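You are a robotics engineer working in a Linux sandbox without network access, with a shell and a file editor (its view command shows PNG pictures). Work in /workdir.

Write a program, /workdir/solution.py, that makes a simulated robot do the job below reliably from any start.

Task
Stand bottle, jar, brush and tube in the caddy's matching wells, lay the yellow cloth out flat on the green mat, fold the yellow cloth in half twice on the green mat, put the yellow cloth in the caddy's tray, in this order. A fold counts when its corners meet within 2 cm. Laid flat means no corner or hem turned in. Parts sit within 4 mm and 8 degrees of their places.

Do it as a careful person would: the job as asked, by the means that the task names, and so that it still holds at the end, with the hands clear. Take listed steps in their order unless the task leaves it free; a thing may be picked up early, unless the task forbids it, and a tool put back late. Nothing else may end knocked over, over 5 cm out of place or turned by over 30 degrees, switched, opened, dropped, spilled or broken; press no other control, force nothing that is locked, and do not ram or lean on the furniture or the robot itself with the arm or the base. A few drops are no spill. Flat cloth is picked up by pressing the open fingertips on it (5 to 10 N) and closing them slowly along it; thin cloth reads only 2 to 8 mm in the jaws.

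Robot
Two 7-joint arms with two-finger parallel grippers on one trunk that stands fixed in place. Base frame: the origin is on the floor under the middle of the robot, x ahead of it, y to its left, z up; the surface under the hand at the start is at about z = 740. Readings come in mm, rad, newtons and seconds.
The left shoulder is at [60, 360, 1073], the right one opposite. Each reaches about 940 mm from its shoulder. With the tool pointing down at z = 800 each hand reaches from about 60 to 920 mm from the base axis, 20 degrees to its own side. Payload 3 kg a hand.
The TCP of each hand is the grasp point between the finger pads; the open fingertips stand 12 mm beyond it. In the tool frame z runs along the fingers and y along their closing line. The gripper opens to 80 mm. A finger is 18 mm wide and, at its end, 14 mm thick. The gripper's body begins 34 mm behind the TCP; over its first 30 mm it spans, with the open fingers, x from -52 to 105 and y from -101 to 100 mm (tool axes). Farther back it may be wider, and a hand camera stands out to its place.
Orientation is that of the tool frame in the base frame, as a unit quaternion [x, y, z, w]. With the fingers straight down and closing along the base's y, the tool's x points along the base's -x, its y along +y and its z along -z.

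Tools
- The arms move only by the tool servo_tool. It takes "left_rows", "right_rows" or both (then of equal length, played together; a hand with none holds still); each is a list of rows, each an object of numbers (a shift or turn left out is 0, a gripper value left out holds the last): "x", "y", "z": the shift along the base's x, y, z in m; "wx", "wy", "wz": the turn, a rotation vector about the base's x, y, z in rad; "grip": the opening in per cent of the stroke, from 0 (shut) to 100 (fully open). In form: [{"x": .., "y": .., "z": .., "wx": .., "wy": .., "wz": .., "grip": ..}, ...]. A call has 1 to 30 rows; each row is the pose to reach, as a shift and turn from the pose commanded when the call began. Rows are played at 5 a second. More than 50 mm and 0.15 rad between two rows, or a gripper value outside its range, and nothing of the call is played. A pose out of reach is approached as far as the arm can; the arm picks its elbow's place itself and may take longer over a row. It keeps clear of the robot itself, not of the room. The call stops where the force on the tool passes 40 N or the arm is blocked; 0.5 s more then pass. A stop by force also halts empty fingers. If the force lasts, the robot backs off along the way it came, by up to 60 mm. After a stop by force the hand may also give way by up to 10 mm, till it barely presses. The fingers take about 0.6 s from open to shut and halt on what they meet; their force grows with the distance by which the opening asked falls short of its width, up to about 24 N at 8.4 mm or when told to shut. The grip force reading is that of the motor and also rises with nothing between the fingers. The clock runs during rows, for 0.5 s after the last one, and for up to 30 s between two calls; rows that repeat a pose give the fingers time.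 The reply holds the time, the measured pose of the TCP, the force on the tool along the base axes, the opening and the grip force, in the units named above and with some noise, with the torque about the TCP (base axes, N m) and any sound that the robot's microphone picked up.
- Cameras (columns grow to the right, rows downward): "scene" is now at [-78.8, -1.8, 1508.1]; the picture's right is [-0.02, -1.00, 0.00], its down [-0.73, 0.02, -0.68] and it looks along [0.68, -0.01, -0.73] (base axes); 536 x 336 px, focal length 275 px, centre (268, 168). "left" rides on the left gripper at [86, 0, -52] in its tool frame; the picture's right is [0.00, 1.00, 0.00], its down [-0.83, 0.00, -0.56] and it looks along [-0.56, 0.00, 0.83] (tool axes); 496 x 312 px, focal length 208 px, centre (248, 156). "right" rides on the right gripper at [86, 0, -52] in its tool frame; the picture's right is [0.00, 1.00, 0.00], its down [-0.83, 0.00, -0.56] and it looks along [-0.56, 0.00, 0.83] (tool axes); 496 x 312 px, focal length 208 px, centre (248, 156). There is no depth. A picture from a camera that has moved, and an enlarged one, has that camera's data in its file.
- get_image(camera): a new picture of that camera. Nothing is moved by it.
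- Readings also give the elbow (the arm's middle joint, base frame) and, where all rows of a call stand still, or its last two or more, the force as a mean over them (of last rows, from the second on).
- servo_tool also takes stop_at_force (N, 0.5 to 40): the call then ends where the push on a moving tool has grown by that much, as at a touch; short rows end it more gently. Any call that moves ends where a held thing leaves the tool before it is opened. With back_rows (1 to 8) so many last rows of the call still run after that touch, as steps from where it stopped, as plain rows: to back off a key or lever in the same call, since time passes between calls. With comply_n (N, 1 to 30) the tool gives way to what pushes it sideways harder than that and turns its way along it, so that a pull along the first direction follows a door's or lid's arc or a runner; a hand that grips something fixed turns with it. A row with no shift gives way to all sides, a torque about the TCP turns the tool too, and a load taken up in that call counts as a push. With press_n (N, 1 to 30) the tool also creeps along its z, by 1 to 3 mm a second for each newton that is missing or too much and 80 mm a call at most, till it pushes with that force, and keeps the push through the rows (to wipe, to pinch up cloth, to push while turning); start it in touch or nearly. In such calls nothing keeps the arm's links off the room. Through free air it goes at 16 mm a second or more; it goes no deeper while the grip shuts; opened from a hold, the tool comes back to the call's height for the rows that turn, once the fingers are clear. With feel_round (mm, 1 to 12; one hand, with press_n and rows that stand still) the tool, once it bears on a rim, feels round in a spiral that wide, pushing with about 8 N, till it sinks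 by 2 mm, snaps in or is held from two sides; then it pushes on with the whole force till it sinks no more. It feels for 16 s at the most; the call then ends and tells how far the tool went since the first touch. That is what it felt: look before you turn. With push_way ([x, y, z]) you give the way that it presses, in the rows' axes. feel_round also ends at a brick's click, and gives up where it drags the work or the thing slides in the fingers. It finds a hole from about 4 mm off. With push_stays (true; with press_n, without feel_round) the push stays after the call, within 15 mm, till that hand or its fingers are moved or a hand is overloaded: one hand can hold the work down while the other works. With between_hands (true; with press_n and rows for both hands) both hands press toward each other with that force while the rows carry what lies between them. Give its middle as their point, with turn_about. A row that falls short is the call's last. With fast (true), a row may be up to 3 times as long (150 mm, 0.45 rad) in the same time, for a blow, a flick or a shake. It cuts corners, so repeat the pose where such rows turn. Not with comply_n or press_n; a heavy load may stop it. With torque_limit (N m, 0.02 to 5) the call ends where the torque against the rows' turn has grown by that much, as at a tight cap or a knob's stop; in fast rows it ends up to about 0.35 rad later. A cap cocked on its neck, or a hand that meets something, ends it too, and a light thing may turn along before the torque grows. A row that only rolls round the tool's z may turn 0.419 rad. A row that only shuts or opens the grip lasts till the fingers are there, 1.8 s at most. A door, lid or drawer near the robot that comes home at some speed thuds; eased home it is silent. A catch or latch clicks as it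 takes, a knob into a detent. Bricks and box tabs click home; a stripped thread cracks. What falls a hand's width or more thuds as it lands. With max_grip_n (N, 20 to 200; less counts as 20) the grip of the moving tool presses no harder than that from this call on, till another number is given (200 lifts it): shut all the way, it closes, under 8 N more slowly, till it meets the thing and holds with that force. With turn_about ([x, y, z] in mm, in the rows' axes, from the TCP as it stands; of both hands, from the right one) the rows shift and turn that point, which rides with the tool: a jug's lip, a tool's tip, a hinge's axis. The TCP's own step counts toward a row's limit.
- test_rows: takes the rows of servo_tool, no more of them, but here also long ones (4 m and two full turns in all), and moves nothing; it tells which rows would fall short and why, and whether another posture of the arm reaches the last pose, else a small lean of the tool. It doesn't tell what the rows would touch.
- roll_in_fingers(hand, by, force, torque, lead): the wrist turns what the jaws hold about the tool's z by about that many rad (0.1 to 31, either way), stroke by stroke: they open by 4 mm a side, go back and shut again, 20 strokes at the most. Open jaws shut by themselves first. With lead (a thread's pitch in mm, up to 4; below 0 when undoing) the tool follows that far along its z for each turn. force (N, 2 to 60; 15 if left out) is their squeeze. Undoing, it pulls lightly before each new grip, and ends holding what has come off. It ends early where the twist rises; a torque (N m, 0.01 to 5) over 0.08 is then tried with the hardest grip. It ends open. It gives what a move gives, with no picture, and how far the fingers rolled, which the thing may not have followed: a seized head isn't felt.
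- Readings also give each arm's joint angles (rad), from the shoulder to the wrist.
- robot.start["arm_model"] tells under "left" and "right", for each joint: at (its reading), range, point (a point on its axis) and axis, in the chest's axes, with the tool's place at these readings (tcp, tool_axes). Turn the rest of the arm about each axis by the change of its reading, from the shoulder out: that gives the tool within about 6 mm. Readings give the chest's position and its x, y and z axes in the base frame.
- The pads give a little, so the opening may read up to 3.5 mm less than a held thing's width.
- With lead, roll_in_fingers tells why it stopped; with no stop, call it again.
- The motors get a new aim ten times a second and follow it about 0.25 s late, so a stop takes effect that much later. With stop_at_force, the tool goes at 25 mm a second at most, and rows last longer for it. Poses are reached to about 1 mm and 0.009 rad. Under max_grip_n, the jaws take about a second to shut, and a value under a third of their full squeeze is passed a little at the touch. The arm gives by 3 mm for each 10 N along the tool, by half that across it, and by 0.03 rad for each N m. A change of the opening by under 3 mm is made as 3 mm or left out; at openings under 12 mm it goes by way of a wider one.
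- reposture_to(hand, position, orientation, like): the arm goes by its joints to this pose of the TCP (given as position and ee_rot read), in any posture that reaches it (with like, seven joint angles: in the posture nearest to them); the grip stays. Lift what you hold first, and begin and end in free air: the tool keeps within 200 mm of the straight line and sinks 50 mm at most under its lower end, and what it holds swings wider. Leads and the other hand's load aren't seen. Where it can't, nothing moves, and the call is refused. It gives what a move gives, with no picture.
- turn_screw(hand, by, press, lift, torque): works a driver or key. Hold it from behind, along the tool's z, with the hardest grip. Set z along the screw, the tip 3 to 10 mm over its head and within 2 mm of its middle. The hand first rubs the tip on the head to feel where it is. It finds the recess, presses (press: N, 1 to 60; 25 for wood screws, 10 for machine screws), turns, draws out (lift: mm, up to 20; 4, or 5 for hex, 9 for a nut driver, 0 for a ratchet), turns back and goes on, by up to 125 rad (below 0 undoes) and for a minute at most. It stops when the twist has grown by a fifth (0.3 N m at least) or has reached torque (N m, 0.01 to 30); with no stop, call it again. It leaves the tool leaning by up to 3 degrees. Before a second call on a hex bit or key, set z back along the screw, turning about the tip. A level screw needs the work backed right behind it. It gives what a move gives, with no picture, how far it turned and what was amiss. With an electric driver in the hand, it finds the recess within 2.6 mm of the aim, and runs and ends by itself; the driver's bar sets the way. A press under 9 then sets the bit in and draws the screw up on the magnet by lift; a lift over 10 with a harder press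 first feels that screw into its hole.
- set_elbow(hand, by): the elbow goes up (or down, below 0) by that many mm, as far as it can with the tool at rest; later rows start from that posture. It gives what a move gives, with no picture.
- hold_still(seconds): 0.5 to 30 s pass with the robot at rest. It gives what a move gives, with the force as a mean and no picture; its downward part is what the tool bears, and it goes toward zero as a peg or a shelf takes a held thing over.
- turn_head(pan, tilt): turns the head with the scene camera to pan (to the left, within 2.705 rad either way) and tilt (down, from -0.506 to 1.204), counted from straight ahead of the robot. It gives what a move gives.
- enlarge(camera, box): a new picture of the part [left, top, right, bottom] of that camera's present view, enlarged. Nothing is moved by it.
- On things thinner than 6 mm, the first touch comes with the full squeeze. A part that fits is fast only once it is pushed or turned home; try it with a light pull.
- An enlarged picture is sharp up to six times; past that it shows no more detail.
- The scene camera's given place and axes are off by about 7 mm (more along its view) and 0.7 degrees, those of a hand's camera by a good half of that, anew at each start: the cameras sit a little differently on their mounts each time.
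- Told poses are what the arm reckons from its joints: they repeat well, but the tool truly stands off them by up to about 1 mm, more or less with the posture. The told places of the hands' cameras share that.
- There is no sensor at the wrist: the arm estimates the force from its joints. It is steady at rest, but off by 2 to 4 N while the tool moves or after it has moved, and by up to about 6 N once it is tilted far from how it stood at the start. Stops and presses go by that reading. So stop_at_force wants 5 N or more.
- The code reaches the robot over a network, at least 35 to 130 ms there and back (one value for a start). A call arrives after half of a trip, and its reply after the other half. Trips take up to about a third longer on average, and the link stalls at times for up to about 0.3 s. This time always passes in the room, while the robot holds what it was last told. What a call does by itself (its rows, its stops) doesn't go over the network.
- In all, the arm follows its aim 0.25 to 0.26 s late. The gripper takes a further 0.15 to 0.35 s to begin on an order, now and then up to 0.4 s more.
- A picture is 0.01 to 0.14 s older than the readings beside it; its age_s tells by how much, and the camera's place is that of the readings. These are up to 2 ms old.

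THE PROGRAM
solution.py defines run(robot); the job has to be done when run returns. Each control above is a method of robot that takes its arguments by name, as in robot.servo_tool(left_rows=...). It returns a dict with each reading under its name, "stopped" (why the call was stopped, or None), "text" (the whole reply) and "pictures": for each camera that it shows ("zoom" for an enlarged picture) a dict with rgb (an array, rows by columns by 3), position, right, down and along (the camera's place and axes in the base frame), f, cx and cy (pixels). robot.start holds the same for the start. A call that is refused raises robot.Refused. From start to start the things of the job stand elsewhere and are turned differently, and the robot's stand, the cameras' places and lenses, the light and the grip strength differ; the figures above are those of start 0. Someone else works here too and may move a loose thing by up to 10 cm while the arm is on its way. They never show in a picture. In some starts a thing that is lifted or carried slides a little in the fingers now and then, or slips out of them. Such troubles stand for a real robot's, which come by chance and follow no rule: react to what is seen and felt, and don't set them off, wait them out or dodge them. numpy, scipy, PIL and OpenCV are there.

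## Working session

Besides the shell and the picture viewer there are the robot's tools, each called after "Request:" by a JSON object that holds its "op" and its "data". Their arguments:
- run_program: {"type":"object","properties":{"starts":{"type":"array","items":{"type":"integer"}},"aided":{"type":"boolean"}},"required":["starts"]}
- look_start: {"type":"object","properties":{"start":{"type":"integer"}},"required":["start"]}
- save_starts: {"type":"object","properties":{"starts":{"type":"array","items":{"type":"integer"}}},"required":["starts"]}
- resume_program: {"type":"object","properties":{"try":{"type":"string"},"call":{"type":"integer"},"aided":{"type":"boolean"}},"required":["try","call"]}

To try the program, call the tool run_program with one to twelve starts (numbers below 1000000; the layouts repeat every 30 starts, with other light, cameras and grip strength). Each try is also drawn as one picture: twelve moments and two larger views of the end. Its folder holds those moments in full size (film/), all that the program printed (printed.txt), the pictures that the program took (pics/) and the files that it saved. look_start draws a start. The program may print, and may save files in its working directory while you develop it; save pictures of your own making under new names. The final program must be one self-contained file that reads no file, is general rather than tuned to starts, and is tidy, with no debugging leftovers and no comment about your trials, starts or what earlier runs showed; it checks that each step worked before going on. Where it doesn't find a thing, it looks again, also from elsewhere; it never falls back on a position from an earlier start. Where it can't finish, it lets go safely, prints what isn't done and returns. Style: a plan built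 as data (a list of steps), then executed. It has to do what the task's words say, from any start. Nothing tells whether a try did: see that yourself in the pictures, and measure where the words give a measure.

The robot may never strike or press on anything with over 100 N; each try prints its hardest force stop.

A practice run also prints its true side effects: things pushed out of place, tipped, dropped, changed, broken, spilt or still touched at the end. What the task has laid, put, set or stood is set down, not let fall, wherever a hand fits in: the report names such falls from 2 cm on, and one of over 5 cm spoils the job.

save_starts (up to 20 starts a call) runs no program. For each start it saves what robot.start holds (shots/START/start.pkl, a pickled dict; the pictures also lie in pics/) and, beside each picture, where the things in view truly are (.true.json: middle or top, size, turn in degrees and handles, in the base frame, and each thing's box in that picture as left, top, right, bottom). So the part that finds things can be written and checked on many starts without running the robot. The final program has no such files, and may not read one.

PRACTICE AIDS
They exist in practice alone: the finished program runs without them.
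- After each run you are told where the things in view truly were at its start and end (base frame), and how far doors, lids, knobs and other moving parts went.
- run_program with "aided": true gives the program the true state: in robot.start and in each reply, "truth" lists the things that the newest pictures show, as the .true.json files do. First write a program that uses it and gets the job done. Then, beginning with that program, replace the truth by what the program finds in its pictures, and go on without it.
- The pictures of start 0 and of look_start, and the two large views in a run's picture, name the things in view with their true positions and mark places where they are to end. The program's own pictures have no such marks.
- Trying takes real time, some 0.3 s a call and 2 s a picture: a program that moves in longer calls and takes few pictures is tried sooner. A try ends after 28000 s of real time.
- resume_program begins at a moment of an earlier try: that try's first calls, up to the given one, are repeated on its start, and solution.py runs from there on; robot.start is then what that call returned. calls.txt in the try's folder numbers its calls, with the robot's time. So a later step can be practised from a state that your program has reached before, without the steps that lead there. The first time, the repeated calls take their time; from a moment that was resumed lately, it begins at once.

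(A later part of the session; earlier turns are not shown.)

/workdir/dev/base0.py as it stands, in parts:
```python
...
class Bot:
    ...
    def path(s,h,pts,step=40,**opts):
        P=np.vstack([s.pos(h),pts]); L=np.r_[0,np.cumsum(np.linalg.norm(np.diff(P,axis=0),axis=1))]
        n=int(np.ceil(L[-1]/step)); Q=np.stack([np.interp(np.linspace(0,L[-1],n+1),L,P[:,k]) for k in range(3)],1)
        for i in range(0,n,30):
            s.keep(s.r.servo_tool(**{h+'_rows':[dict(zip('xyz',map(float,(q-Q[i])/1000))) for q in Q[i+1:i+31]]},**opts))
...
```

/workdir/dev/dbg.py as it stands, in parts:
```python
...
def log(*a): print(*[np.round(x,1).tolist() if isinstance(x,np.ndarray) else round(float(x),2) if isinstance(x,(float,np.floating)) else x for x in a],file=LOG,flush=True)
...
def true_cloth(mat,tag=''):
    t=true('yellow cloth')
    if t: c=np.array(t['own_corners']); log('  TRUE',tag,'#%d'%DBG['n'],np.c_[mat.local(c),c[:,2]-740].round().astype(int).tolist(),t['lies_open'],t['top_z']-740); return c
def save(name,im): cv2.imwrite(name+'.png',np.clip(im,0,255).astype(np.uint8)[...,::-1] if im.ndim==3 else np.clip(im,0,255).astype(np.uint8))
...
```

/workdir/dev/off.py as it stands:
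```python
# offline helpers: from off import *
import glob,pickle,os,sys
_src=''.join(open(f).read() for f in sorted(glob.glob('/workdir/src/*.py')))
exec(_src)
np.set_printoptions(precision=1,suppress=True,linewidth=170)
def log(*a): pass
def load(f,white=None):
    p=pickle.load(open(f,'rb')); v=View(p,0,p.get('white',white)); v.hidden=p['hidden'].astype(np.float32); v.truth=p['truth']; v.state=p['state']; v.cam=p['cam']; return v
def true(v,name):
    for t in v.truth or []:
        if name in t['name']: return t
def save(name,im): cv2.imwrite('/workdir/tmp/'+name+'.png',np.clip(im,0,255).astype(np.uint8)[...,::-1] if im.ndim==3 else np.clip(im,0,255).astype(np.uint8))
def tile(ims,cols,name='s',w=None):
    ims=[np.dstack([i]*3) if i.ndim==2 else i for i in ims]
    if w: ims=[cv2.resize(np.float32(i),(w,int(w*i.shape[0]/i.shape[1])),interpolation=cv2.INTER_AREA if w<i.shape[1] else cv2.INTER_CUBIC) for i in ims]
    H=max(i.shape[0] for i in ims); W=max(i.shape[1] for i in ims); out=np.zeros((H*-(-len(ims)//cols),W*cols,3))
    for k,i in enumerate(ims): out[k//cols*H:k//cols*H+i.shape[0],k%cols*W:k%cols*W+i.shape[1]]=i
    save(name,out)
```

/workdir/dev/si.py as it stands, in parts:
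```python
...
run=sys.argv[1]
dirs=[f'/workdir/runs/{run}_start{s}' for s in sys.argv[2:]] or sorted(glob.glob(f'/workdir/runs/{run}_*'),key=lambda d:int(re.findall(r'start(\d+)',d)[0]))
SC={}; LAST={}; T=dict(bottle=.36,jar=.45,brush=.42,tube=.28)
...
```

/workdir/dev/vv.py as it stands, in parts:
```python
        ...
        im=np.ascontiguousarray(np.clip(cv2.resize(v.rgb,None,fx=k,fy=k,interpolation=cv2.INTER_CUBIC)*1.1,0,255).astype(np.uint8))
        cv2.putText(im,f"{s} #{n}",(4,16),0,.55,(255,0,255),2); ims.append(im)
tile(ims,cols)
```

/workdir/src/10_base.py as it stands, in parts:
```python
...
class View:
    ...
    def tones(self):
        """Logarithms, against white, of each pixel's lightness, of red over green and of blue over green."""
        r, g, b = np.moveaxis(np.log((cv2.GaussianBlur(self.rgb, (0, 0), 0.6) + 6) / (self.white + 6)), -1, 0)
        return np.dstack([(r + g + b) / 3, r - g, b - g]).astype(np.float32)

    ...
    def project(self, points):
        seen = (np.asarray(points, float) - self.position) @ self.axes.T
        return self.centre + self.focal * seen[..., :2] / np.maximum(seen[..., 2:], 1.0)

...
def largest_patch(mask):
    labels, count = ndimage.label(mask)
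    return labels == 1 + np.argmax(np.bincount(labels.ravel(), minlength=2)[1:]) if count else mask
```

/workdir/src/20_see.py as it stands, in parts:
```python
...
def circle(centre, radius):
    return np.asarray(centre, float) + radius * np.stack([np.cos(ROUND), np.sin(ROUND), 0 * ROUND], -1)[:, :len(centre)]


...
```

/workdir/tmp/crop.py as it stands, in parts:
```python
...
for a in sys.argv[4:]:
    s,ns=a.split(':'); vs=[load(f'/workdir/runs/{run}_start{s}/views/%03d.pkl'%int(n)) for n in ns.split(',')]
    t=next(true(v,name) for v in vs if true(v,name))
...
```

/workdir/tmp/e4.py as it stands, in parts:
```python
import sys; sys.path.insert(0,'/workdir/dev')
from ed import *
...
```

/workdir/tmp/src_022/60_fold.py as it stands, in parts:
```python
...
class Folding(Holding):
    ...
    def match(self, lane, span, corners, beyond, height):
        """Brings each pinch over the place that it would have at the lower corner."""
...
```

```bash
cd /workdir && python dev/sum.py 031 | cut -c1-900
```

```text
== start0
   | DONE 59 bottle
   | DONE 100 jar
   | DONE 144 brush
   | DONE 178 tube
   o0.21#31 SPREAD R2.0 L2.0 s271 | 241 a tip of the cloth lies out of reach [lay_out,find_an_edge,take_tip]
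   o0.69#40 | 253 
   SPREAD R2.4 L2.6 s376 R2.2 s241 o0.74#53 | 348 
   NEAR L2.2 R2.4 s240 o0.9#60 st17 g[5,14,12,1] t[3,14,62,14] a804 | 387 
   SIDE L3.0 Rx R2.2 s231 o0.91#69 st23 g[1,8,6,19] t[14,4,13,35] a818 | 442 
   TURN L2.4 Rx R2.2 s229 o0.69#78 | 491 
   NEAR L2.2 R2.4 s230 o0.96#85 st25 g[6,4,36,2] t[4,1,71,15] a852 | 529 
   SIDE L3.4 Rx R2.0 s231 o0.97#94 st12 g[5,5,1,11] t[3,1,5,13] a862 | DONE 582 flat
   L2.4 R2.4 o0.5#102 m[3,16] [298,149,293,152] st6 g[8,7,3,1] | DONE 619 FOLD1
   L4.0 R11.2 | 641 an arm fell short of its aim [fold,lead,move]
   o0.21#108 m[14,26,35,65,79,89] [127,148,142,137] st34 g[11,18,9,7] | 667 
   o0.21#110 m[14,26,35,65,79,89] [127,148,142,138] st60 g[12,18,9,8] | 668 
   SPREAD R4.0 R1.6 L2.4 s249 R2.2 s250 o0.47#124 | 776 
   NEAR L3.6 R2.6 s236 o0.72#131 | 817 
== start1
   | DONE 62 bottle
   | DONE 116 jar
   | DONE 154 brush
   | DONE 195 tube
   o0.21#31 SPREAD R2.4 L2.4 s299 Rx R10.0 s272 o0.54#46 | 308 
   SPREAD R2.2 L2.8 s298 R2.2 s232 o0.66#59 | 395 
   NEAR Lx R3.2 L2.2 s190 o0.84#68 st28 g[9,3,38,1] t[9,37,90,8] a746 | 446 
   SIDE L2.8 Rx R2.4 s227 o0.93#77 st14 g[11,5,6,18] t[9,6,16,44] a828 | 500 
   SIDE L2.0 R2.2 s240 o0.92#84 st20 g[26,7,8,14] t[41,11,11,42] a810 | 542 
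   TURN Lx R2.8 L2.4 s234 o0.76#93 | 590 
   NEAR L2.8 R2.2 s234 o0.82#100 st22 g[7,3,28,18] t[6,25,105,31] a732 | 630 
   NEAR L2.8 R2.6 s227 o0.78#107 | 668 
   TURN L2.2 R2.6 s219 o0.71#114 | 706 
   SPREAD R2.4 L3.6 s327 R2.4 s181 o0.59#127 | 798 
   NEAR L2.4 R2.8 s184 o0.83#134 st25 g[4,36,10,18] t[6,69,40,35] a742 | 838 
== start2
   | 46 stopped in row 6 (left hand): the held thing left the tool; the comman [stand,_stow,_carry]
   | 56 the bottle does not stand in its well [check]
   | DONE 95 bottle
   | 117 stopped in row 8 (left hand): the held thing left the tool; the comman [stand,_stow,_carry]
   | 151 stopped in row 5 (left hand): the held thing left the tool; the comman [stand,_stow,_carry]
   | DONE 208 jar
   | DONE 246 brush
   | DONE 288 tube
   o0.21#46 SPREAD R2.0 L2.3 s311 R2.0 s217 o0.58#59 | 396 
   NEAR L2.3 R2.3 s226 o0.96#66 st7 g[2,5,1,3] t[5,3,3,9] a852 | DONE 438 flat
   L2.3 R2.3 o0.51#74 m[7,17] [304,150,296,151] st6 g[8,4,0,1] | DONE 476 FOLD1
   | 482 the cloth lies out of reach [fold,take,fitted_together]
   o0.51#78 m[7,17] [304,149,296,151] st6 g[8,4,1,1] | 496 the cloth lies out of reach [fold,take,fitted_together]
   o0.51#82 m[7,17] [304,149,296,151] st7 g[8,5,1,1] | 511 the cloth lies out of reach [fold,take,fitted_together]
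   o0.51#86 m[7,17] [304,150,296,150] st6 g[8,4,0,1] | 525 the cloth lies out of reach [fold,take,fitted_together]
   o0.51#90 m[7,17] [304,149,296,151] st6 g[8,4,0,1] | 539 the cloth lies out of reach [fold,take,fitted_together]
   o0.51#94 m[7,17] [303,149,296,151] st6 g[8,4,1,1] | 554 the cloth lies out of reach [fold,take,fitted_together]
   o0.51#98 m[7,17] [304,149,296,151] st6 g[8,4,1,1] | 568 the cloth lies out of reach [fold,take,fitted_together]
   o0.51#102 m[7,17] [304,149,296,151] st6 g[8,4,1,1] | 581 the cloth lies out of reach [fold,take,fitted_together]
   o0.51#106 m[7,17] [304,150,296,151] st6 g[8,4,1,1]
== start3
   | DONE 71 bottle
   | DONE 109 jar
   | DONE 156 brush
   | DONE 190 tube
   o0.21#31 SPREAD R2.2 L2.6 s293 R2.9 s203 o0.48#44 | 296 
   NEAR L3.5 R2.9 s231 o0.51#51 | 338 
   NEAR L1.8 R3.0 s268 **40N@371.7 o0.85#58 st45 g[58,1,16,5] t[77,23,8,4] a736 | 379 
   TURN L2.2 R3.0 s244 o0.66#65 | 419 
   NEAR L2.9 R2.2 s235 o0.93#72 st15 g[3,2,1,20] t[5,16,4,46] a805 | 462 
   SIDE Lx R2.9 L2.2 s241 o0.94#81 st12 g[16,4,8,1] t[39,11,7,6] a826 | 518 
   SIDE L2.4 R1.8 s232 o0.92#88 st14 g[8,20,1,2] t[11,41,11,3] a808 | 559 
   TURN L2.4 R2.2 s228 o0.66#95 | 598 
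   SPREAD R1.3 L2.6 s343 R2.2 s229 o0.58#108 | 697 
   NEAR Lx R3.8 L2.6 s184 o0.76#117 | 754 
   SIDE L2.6 Rx R2.4 s227 o0.95#126 st20 g[4,5,1,18] t[5,7,2,30] a827 | 805 
== start4
   | 42 stopped in row 7 (left hand): the held thing left the tool; the comman [stand,_stow,_carry]
   | 68 the bottle does not stand in its well [check]
   ROLL | 110 the bottle does not stand in its well [check]
   ROLL | 154 the bottle does not stand in its well [check]
   ROLL | 200 the bottle does not stand in its well [check]
   ROLL | 244 the bottle does not stand in its well [check]
   RAISE | 319 the bottle does not stand in its well [check]
   RAISE | 395 the bottle does not stand in its well [check]
   | DONE 445 bottle
   | DONE 493 jar
   | DONE 540 brush
   | DONE 582 tube
   o0.21#93 SPREAD R2.1 L2.3 s291 R2.1 s194 o0.54#106 | 684 
   NEAR L2.1 R2.3 s229 o0.96#113 st5 g[4,6,5,6] t[7,6,3,6] a847 | DONE 722 flat
   L2.5 R2.5 o0.5#121 m[9,22] [306,148,298,153] st13 g[16,6,1,2] | 758 
   o0.5#123 m[9,22] [305,148,298,153] st13 g[15,6,0,2] | 759 
   SPREAD R2.3 L1.9 s340 R2.3 s280 o0.63#136 | 854 
== start5
   | DONE 61 bottle
   | DONE 101 jar
   | 130 the brush slid in the fingers [stand,_stow,_check_hold]
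   | DONE 158 brush
   | DONE 192 tube
   o0.21#34 SPREAD R2.0 L2.0 s318 R2.0 s240 o0.6#47 | 295 
   SPREAD R1.9 Lx L2.4 s349 R2.2 s234 o0.72#62 | 400 
   SPREAD R1.9 L2.8 s343 Rx R8.6 s221 o0.63#77 | 511 
   NEAR L2.5 R2.4 s226 o0.93#84 st12 g[7,5,5,4] t[7,16,5,1] a805 | DONE 549 flat
   L3.0 R2.5 o0.5#92 m[9,20] [303,150,289,148] st14 g[20,4,1,1] | 586 
   o0.5#94 m[9,20] [304,150,288,148] st14 g[20,4,1,1] | 588 
   SPREAD R1.9 L9.2 s343 R2.2 s248 o0.66#107 | 682 
   NEAR Lx R3.0 L2.4 s224 o0.93#116 st14 g[3,3,9,0] t[3,12,14,6] a826 | DONE 733 flat
   L2.5 R2.5 o0.49#124 m[6,9] [295,148,292,148] st6 g[7,3,2,3] | DONE 771 FOLD1
   L4.1 R4.4 | 795 an arm fell short of its aim [fold,lead,move]
   o0.24#130 | 825 
   o0.24#132 | 827 
== start7
   | DONE 63 bottle
   | DONE 112 jar
   | DONE 150 brush
   | DONE 192 tube
   o0.21#31 SPREAD R2.4 L2.8 s304 Rx R2.2 s218 o0.77#46 | 308 
   NEAR Lx R2.2 L2.2 s228 o0.93#55 st20 g[4,8,26,6] t[5,7,26,6] a810 | 362 
   SIDE L2.2 R1.7 s245 o0.99#62 st8 g[3,6,9,1] t[7,6,1,5] a851 | DONE 405 flat
   L2.2 R2.2 o0.52#70 m[7,12] [295,148,298,147] st3 g[3,4,2,2] | DONE 443 FOLD1
   L3.6 R2.2 | 467 an arm fell short of its aim [fold,lead,move]
   o0.44#76 | 489 
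   o0.44#78 | 490 
   | 490 the end of the cloth is out of sight [lay_out,edge,tip]
   o0.44#80 | 496 
   | 496 the end of the cloth is out of sight [lay_out,edge,tip]
   o0.44#82 | 501 
   | 501 the end of the cloth is out of sight [lay_out,edge,tip]
   o0.44#84 | 506 
   | 506 the end of the cloth is out of sight [lay_out,edge,tip]
   o0.44#86 | 512 
   | 512 the end of the cloth is out of sight [lay_out,edge,tip]
   o0.44#88 | 518 
   | 518 the end of the cloth is out of sight [lay_out,edge,tip]
   o0.44#90 | 523 
   | 523 the end of the cloth is out of sight [lay_out,edge,tip]
   o0.44#92 | 528 
   | 528 the end of the cloth is out of sight [lay_out,edge,tip]
   o0.44#94 | 534 
   | 534 the end of the cloth is out of sight [lay_out,edge,tip]
   o0.44#96 | 539 
   | 539 the end of the cloth is out of sight [lay_out,edge,tip]
   o0.44#98 | 544 
   | 544 the end of the cloth is out of sight [lay_out,edge,tip]
   o0.44#100 | 549 
   | 549 the end of the cloth is out of sight [lay_out,edge,tip]
   o0.44#102 | 555 
   | 555 the end of the cloth is out of sight [lay_out,edge,tip]
   o0.44#104 | 560 
   | 560 the end of the cloth is out of sight [lay_out,edge,tip]
   o0.44#106 | 565 
   | 565 the end of the cloth is out of sight [lay_out,edge,tip]
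   o0.44#108 | 571 
   | 571 the end of the cloth is out of sight [lay_out,edge,tip]
   o0.44#110 | 578 
   | 578 the end of the cloth is out of sight [lay_out,edge,tip]
   o0.44#112 | 583 
   | 583 the end of the cloth is out of sight [lay_out,edge,tip]
   o0.44#114 | 588 
   | 588 the end of the cloth is out of sight [lay_out,edge,tip]
   o0.44#116 | 594 
   | 594 the end of the cloth is out of sight [lay_out,edge,tip]
   o0.44#118 | 599 
   | 599 the end of the cloth is out of sight [lay_out,edge,tip]
   o0.44#120 | 604 
   | 604 the end of the cloth is out of sight [lay_out,edge,tip]
   o0.44#122 | 610 
   | 610 the end of the cloth is out of sight [lay_out,edge,tip]
   o0.44#124 | 617 
   | 617 the end of the cloth is out of sight [lay_out,edge,tip]
   o0.44#126 | 622 
   | 622 the end of the cloth is out of sight [lay_out,edge,tip]
   o0.44#128 | 629 
   | 629 the end of the cloth is out of sight [lay_out,edge,tip]
   o0.44#130 | 635 
   | 635 the end of the cloth is out of sight [lay_out,edge,tip]
   o0.44#132 | 640 
   | 640 the end of the cloth is out of sight [lay_out,edge,tip]
   o0.44#134 | 646 
   | 646 the end of the cloth is out of sight [lay_out,edge,tip]
   o0.44#136 | 652 
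   | 652 the end of the cloth is out of sight [lay_out,edge,tip]
   o0.44#138 | 657 
   | 657 the end of the cloth is out of sight [lay_out,edge,tip]
   o0.44#140 | 663 
   | 663 the end of the cloth is out of sight [lay_out,edge,tip]
   o0.44#142 | 669 
   | 669 the end of the cloth is out of sight [lay_out,edge,tip]
   o0.44#144 | 674 
   | 674 the end of the cloth is out of sight [lay_out,edge,tip]
   o0.44#146 | 680 
   | 680 the end of the cloth is out of sight [lay_out,edge,tip]
   o0.44#148 | 686 
   | 686 the end of the cloth is out of sight [lay_out,edge,tip]
   o0.44#150 | 692 
   | 692 the end of the cloth is out of sight [lay_out,edge,tip]
   o0.44#152 | 698 
== start8
   | DONE 63 bottle
   | DONE 111 jar
   | DONE 149 brush
   | DONE 184 tube
   o0.21#31 SPREAD R2.0 L2.4 s290 R2.0 s202 o0.53#44 | 289 
   NEAR L2.0 R2.0 s222 o0.96#51 st14 g[10,2,1,6] t[20,3,7,4] a832 | 330 
   SIDE L2.2 R1.9 s253 o0.93#58 st15 g[5,15,2,1] t[4,17,1,3] a808 | DONE 375 flat
   L2.2 R2.4 o0.55#66 m[34,37] [300,164,297,165] st10 g[5,12,2,1] | 413 
   o0.55#68 m[34,37] [300,164,297,165] st9 g[5,12,1,2] | 415 
   SPREAD Rx R2.0 L2.7 s348 R1.9 s249 o0.65#82 | 526 
   SPREAD Rx R2.2 L3.7 s291 R2.2 s199 o0.54#96 | 634 
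   NEAR L2.0 R1.9 s229 o0.84#103 st30 g[0,10,8,7] t[13,9,21,28] a721 | 675 
   NEAR Lx R2.4 L1.9 s246 o0.93#112 st12 g[2,8,14,1] t[13,7,26,7] a811 | 729 
   SIDE L2.7 R2.4 s227 o0.93#119 st18 g[2,5,6,26] t[5,8,7,49] a811 | 772 
   TURN L2.7 R2.2 s230 o0.71#126 | 809 
== start9
   | DONE 59 bottle
   | DONE 100 jar
   | DONE 145 brush
   | DONE 179 tube
   o0.21#31 SPREAD R2.1 L3.6 s299 R2.1 s229 o0.66#44 | 286 
   NEAR Lx R2.3 L2.3 s229 o0.96#53 st8 g[6,7,4,9] t[6,9,4,6] a830 | DONE 336 flat
   L2.1 R2.3 o0.49#61 m[3,11] [298,147,294,149] st6 g[7,6,1,2] | DONE 375 FOLD1
   L6.1 R7.8 | 398 an arm fell short of its aim [fold,lead,move]
   o0.25#67 | 425 
   o0.25#69 | 426 
   SPREAD R4.2 R2.9 R2.1 L2.1 s304 | 511 a tip of the cloth lies out of reach [lay_out,find_an_edge,take_tip]
   o0.28#80 | 526 
   SPREAD R1.7 L3.1 s337 R3.6 s203 o0.43#93 | 622 
   SPREAD R3.4 Rx R3.1 R3.4 R1.9 L1.9 s359 R2.7 s232 o0.69#110 | 773 
   NEAR L1.5 Rx R2.1 s241 o0.85#119 st26 g[4,7,23,14] t[3,7,56,9] a749 | 824 
== start13
   | DONE 65 bottle
   | DONE 118 jar
   | DONE 160 brush
   | DONE 205 tube
   o0.21#31 SPREAD R1.9 L2.4 s316 Rx R2.2 s205 o0.67#46 | 330 
   NEAR Lx R2.4 Lx L2.4 s223 o0.93#57 st20 g[7,1,23,3] t[10,14,26,18] a828 | 400 
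   SIDE L2.4 R1.9 s225 o0.95#64 st30 g[4,6,1,43] t[8,5,8,50] a840 | 443 
   TURN L2.2 Rx R2.4 s237 o0.78#73 | 495 
   NEAR Lx R2.4 L2.4 s228 o0.94#82 st26 g[1,1,37,5] t[1,3,39,9] a837 | 549 
   SIDE L2.4 R1.9 s238 o0.97#89 st15 g[3,8,0,17] t[5,4,7,30] a852 | 592 
   SIDE Lx R2.4 L1.9 s233 o0.97#98 st11 g[16,3,1,1] t[19,4,9,5] a851 | 652 
   TURN Lx R2.4 L2.4 s230 o0.66#107 | 704 
   NEAR L2.2 R2.6 s225 o0.79#114 | 745 
   SIDE L1.9 R2.4 s230 o0.96#121 st9 g[6,3,3,1] t[9,2,11,4] a851 | DONE 789 flat
   L2.4 R2.4 o0.49#129 m[7,13] [296,149,297,149] st3 g[5,4,1,2] | DONE 829 FOLD1
== start17
   | DONE 71 bottle
   | DONE 109 jar
   | DONE 152 brush
   | DONE 195 tube
   o0.21#31 SPREAD R1.8 L2.4 s337 R2.4 s234 o0.75#44 | 301 
   NEAR Lx R2.4 Lx L2.4 s227 o0.86#55 st26 g[6,8,9,16] t[10,11,15,36] a745 | 361 
   NEAR Lx R2.4 L2.4 s229 o0.88#64 st35 g[6,6,19,12] t[8,12,32,10] a764 | 412 
   SIDE L2.4 Rx R2.4 s233 o0.97#73 st8 g[4,3,1,4] t[7,7,1,1] a843 | DONE 465 flat
   L2.4 R2.4 o0.51#81 m[7,8] [295,145,297,149] st8 g[3,7,3,1] | DONE 503 FOLD1
   L4.2 R4.2 | 525 an arm fell short of its aim [fold,lead,move]
   o0.22#87 | 549 
   o0.22#89 | 552 
   SPREAD R2.1 L2.4 s299 Rx R2.4 s229 o0.72#104 | 654 
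   NEAR Lx R2.1 L2.1 s228 o0.97#113 st14 g[5,4,20,4] t[7,5,37,6] a851 | 704 
   SIDE L2.8 Rx R2.1 s229 o0.97#122 st16 g[2,4,6,23] t[2,9,1,46] a840 | 759 
   SIDE Lx R3.1 L2.1 s235 o0.93#131 st20 g[20,9,4,4] t[51,14,4,6] a800 | 811 
== start24
   | DONE 70 bottle
   | DONE 114 jar
   | DONE 160 brush
   | DONE 196 tube
   o0.21#31 SPREAD R2.0 L3.4 s296 R2.2 s211 o0.68#44 | 298 
   NEAR L2.2 R2.3 s232 o0.85#51 st26 g[1,2,11,20] t[16,5,17,58] a746 | 337 
   NEAR L2.2 R2.3 s231 o0.9#58 st32 g[4,1,4,8] t[24,5,9,38] a796 | 379 
   TURN L2.5 R2.5 s228 o0.68#65 | 423 
   NEAR L2.5 Rx R2.3 s230 o0.88#74 st28 g[3,9,35,3] t[4,8,60,10] a789 | 473 
   SIDE L2.3 R2.3 s237 o0.93#81 st41 g[4,2,5,6] t[8,4,11,43] a818 | 514 
   TURN Lx R2.3 L3.1 s235 o0.68#90 | 563 
   NEAR L2.5 Rx R2.3 s226 o0.89#99 st9 g[1,9,5,9] t[1,12,13,17] a798 | 611 
   SIDE Lx R2.3 L2.3 s236 o0.85#108 st47 g[7,12,5,7] t[8,10,66,49] a750 | 667 
   TURN Lx R2.3 L3.1 s232 o0.7#117 | 718 
   NEAR L2.2 Rx R2.3 s226 o0.82#126 st30 g[7,6,37,6] t[10,24,76,14] a739 | 770 
   SIDE Lx R2.3 L2.5 s242 o0.83#135 st18 g[3,8,16,24] t[7,5,17,57] a728 | 824 
```

```bash
cd /workdir
cat > tmp/th.py <<'E'
import sys,re,glob,ast,numpy as np
run=sys.argv[1]; rows=[]
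for d in sorted(glob.glob(f'/workdir/runs/{run}_*'),key=lambda d:int(re.findall(r'start(\d+)',d)[0])):
    act=None;T={}
    for l in open(d+'/log.txt'):
        if l.startswith('ACT'): act=l.split()[1]; T={}
        m=re.match(r'  TRUE (\w+) #(\d+) (\[\[.*\]\]) (\S+)',l)
        if m: T[m[1]]=(np.array(ast.literal_eval(m[3])),m[2],m[4])
        if l.startswith(' stretch'): sp=float(l.split()[2])
        if l.startswith(' shape [') and 'preflick' in T and act:
            t=ast.literal_eval(re.search(r'trueoff (\[.*?\])',l)[1]); P=T['preflick'][0]; lo=np.argsort(P[:,2])[:2]; lo=lo[np.argsort(-P[lo,0])]
            print(d.split('start')[1],'#'+T['preflick'][1],act,'s%.0f'%sp,'R',(P[lo[0]]-[-125,-70,0]).tolist(),'L',(P[lo[1]]-[-125,-70,0]).tolist(),'->',[int(x) for x in t]); act=None
E
python tmp/th.py 031 | sed 's/, /,/g'
```

```text
0 #57 near s240 R [113,-5,44] L [-123,8,24] -> [3,14,62,14]
0 #66 side s231 R [129,-9,22] L [-135,-25,70] -> [14,4,13,35]
0 #82 near s230 R [100,6,60] L [-123,21,25] -> [4,1,71,15]
0 #91 side s231 R [124,17,22] L [-97,3,67] -> [3,1,5,13]
0 #128 near s236 R [165,13,142] L [-94,33,40] -> [14,76,14,4]
1 #65 near s190 R [114,-4,25] L [-143,23,51] -> [9,37,90,8]
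1 #74 side s227 R [172,5,59] L [-95,-9,26] -> [9,6,16,44]
1 #81 side s240 R [95,23,12] L [-172,-4,56] -> [41,11,11,42]
1 #97 near s234 R [150,6,69] L [-77,-9,35] -> [6,25,105,31]
1 #104 near s227 R [74,-1,81] L [-65,15,42] -> [8,17,101,34]
1 #131 near s184 R [85,-16,65] L [-110,11,52] -> [6,69,40,35]
2 #63 near s226 R [121,11,42] L [-164,54,65] -> [5,3,3,9]
3 #48 near s231 R [-83,-3,246] L [-192,-2,118] -> [31,24,44,60]
3 #55 near s268 R [109,13,46] L [-171,15,91] -> [77,23,8,4]
3 #69 near s235 R [143,30,57] L [-90,24,71] -> [5,16,4,46]
3 #78 side s241 R [128,11,47] L [-156,-1,54] -> [39,11,7,6]
3 #85 side s232 R [150,6,41] L [-134,21,48] -> [11,41,11,3]
3 #114 near s184 R [95,16,76] L [-124,23,40] -> [10,19,62,4]
3 #123 side s227 R [156,4,50] L [-93,30,48] -> [5,7,2,30]
4 #110 near s229 R [139,6,44] L [-138,4,26] -> [7,6,3,6]
5 #81 near s226 R [124,0,50] L [-141,24,64] -> [7,16,5,1]
5 #113 near s224 R [132,47,61] L [-135,-10,37] -> [3,12,14,6]
7 #52 near s228 R [123,5,48] L [-156,41,47] -> [5,7,26,6]
7 #59 side s245 R [132,16,25] L [-149,23,51] -> [7,6,1,5]
8 #48 near s222 R [128,21,49] L [-149,3,46] -> [20,3,7,4]
8 #55 side s253 R [133,3,36] L [-148,6,55] -> [4,17,1,3]
8 #100 near s229 R [100,1,34] L [-153,-24,64] -> [13,9,21,28]
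8 #109 near s246 R [98,0,39] L [-175,9,79] -> [13,7,26,7]
8 #116 side s227 R [159,12,60] L [-116,9,58] -> [5,8,7,49]
9 #50 near s229 R [132,8,57] L [-135,-11,41] -> [6,9,4,6]
9 #116 near s241 R [110,-50,49] L [-115,9,23] -> [3,7,56,9]
13 #54 near s223 R [125,-19,49] L [-147,-1,49] -> [10,14,26,18]
13 #61 side s225 R [123,-10,21] L [-113,12,39] -> [8,5,8,50]
13 #79 near s228 R [122,11,53] L [-143,2,43] -> [1,3,39,9]
13 #86 side s238 R [140,-2,22] L [-133,20,53] -> [5,4,7,30]
13 #95 side s233 R [136,32,44] L [-143,37,39] -> [19,4,9,5]
13 #111 near s225 R [142,-31,86] L [-85,32,40] -> [5,24,53,14]
13 #118 side s230 R [130,59,48] L [-133,12,23] -> [9,2,11,4]
17 #52 near s227 R [119,7,40] L [-131,-27,38] -> [10,11,15,36]
17 #61 near s229 R [122,-6,42] L [-147,10,47] -> [8,12,32,10]
17 #70 side s233 R [146,1,47] L [-134,25,44] -> [7,7,1,1]
17 #110 near s228 R [133,-3,50] L [-137,-7,21] -> [7,5,37,6]
17 #119 side s229 R [136,32,24] L [-107,-16,63] -> [2,9,1,46]
17 #128 side s235 R [123,21,41] L [-162,31,55] -> [51,14,4,6]
24 #48 near s232 R [115,9,36] L [-149,-37,58] -> [16,5,17,58]
24 #55 near s231 R [129,17,38] L [-135,-18,49] -> [24,5,9,38]
24 #71 near s230 R [121,16,22] L [-128,39,52] -> [4,8,60,10]
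24 #78 side s237 R [136,-8,38] L [-144,21,43] -> [8,4,11,43]
24 #96 near s226 R [124,18,24] L [-153,21,61] -> [1,12,13,17]
24 #105 side s236 R [130,-14,49] L [-138,8,37] -> [8,10,66,49]
24 #123 near s226 R [150,-23,56] L [-118,7,28] -> [10,24,76,14]
24 #132 side s242 R [131,23,42] L [-148,16,42] -> [7,5,17,57]
```

```bash
cd /workdir && cat > dev/vc.py <<'E'
# dev/vc.py RUN cols size start:n,n ...  views cropped to the cloth, true corners marked
import sys; sys.path.insert(0,'/workdir/dev')
from off import *
run,cols,w=sys.argv[1],int(sys.argv[2]),int(sys.argv[3]); ims=[]
for a in sys.argv[4:]:
    s,ns=a.split(':')
    for n in ns.split(','):
        v=load(glob.glob(f'/workdir/runs/{run}_start{s}')[0]+'/views/%03d.pkl'%int(n)); t=true(v,'yellow cloth')
        y=largest_patch(ndimage.binary_dilation((v.tones[...,1]-v.tones[...,2]>.6)&(v.tones[...,1]<.55),iterations=2)); r,c=np.nonzero(y)
        if len(r)==0: r,c=np.array([0,300]),np.array([0,480])
        m=np.array([c.min()+c.max(),r.min()+r.max()])/2; k=w/(1.12*max(np.ptp(r),np.ptp(c))+8)
        im=np.ascontiguousarray(np.clip(cv2.warpAffine(v.rgb,np.array([[k,0,w/2-k*m[0]],[0,k,w/2-k*m[1]]],float),(w,w),flags=cv2.INTER_CUBIC),0,255).astype(np.uint8))
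        if t:
            for p in v.project(np.array(t['own_corners'])): cv2.circle(im,tuple(int(x) for x in (p-.5-m)*k+w/2),3,(255,0,0),-1)
        cv2.putText(im,f"{s} #{n}",(4,16),0,.5,(255,0,255),2); ims.append(im)
tile(ims,cols)
E
python dev/vc.py 031 6 260 0:53,57,58,60,66,69 13:73,79,80,82,86,89 17:104,110,111,113,119,122 24:65,71,72,74,78,81
```

```text
(no output)
```

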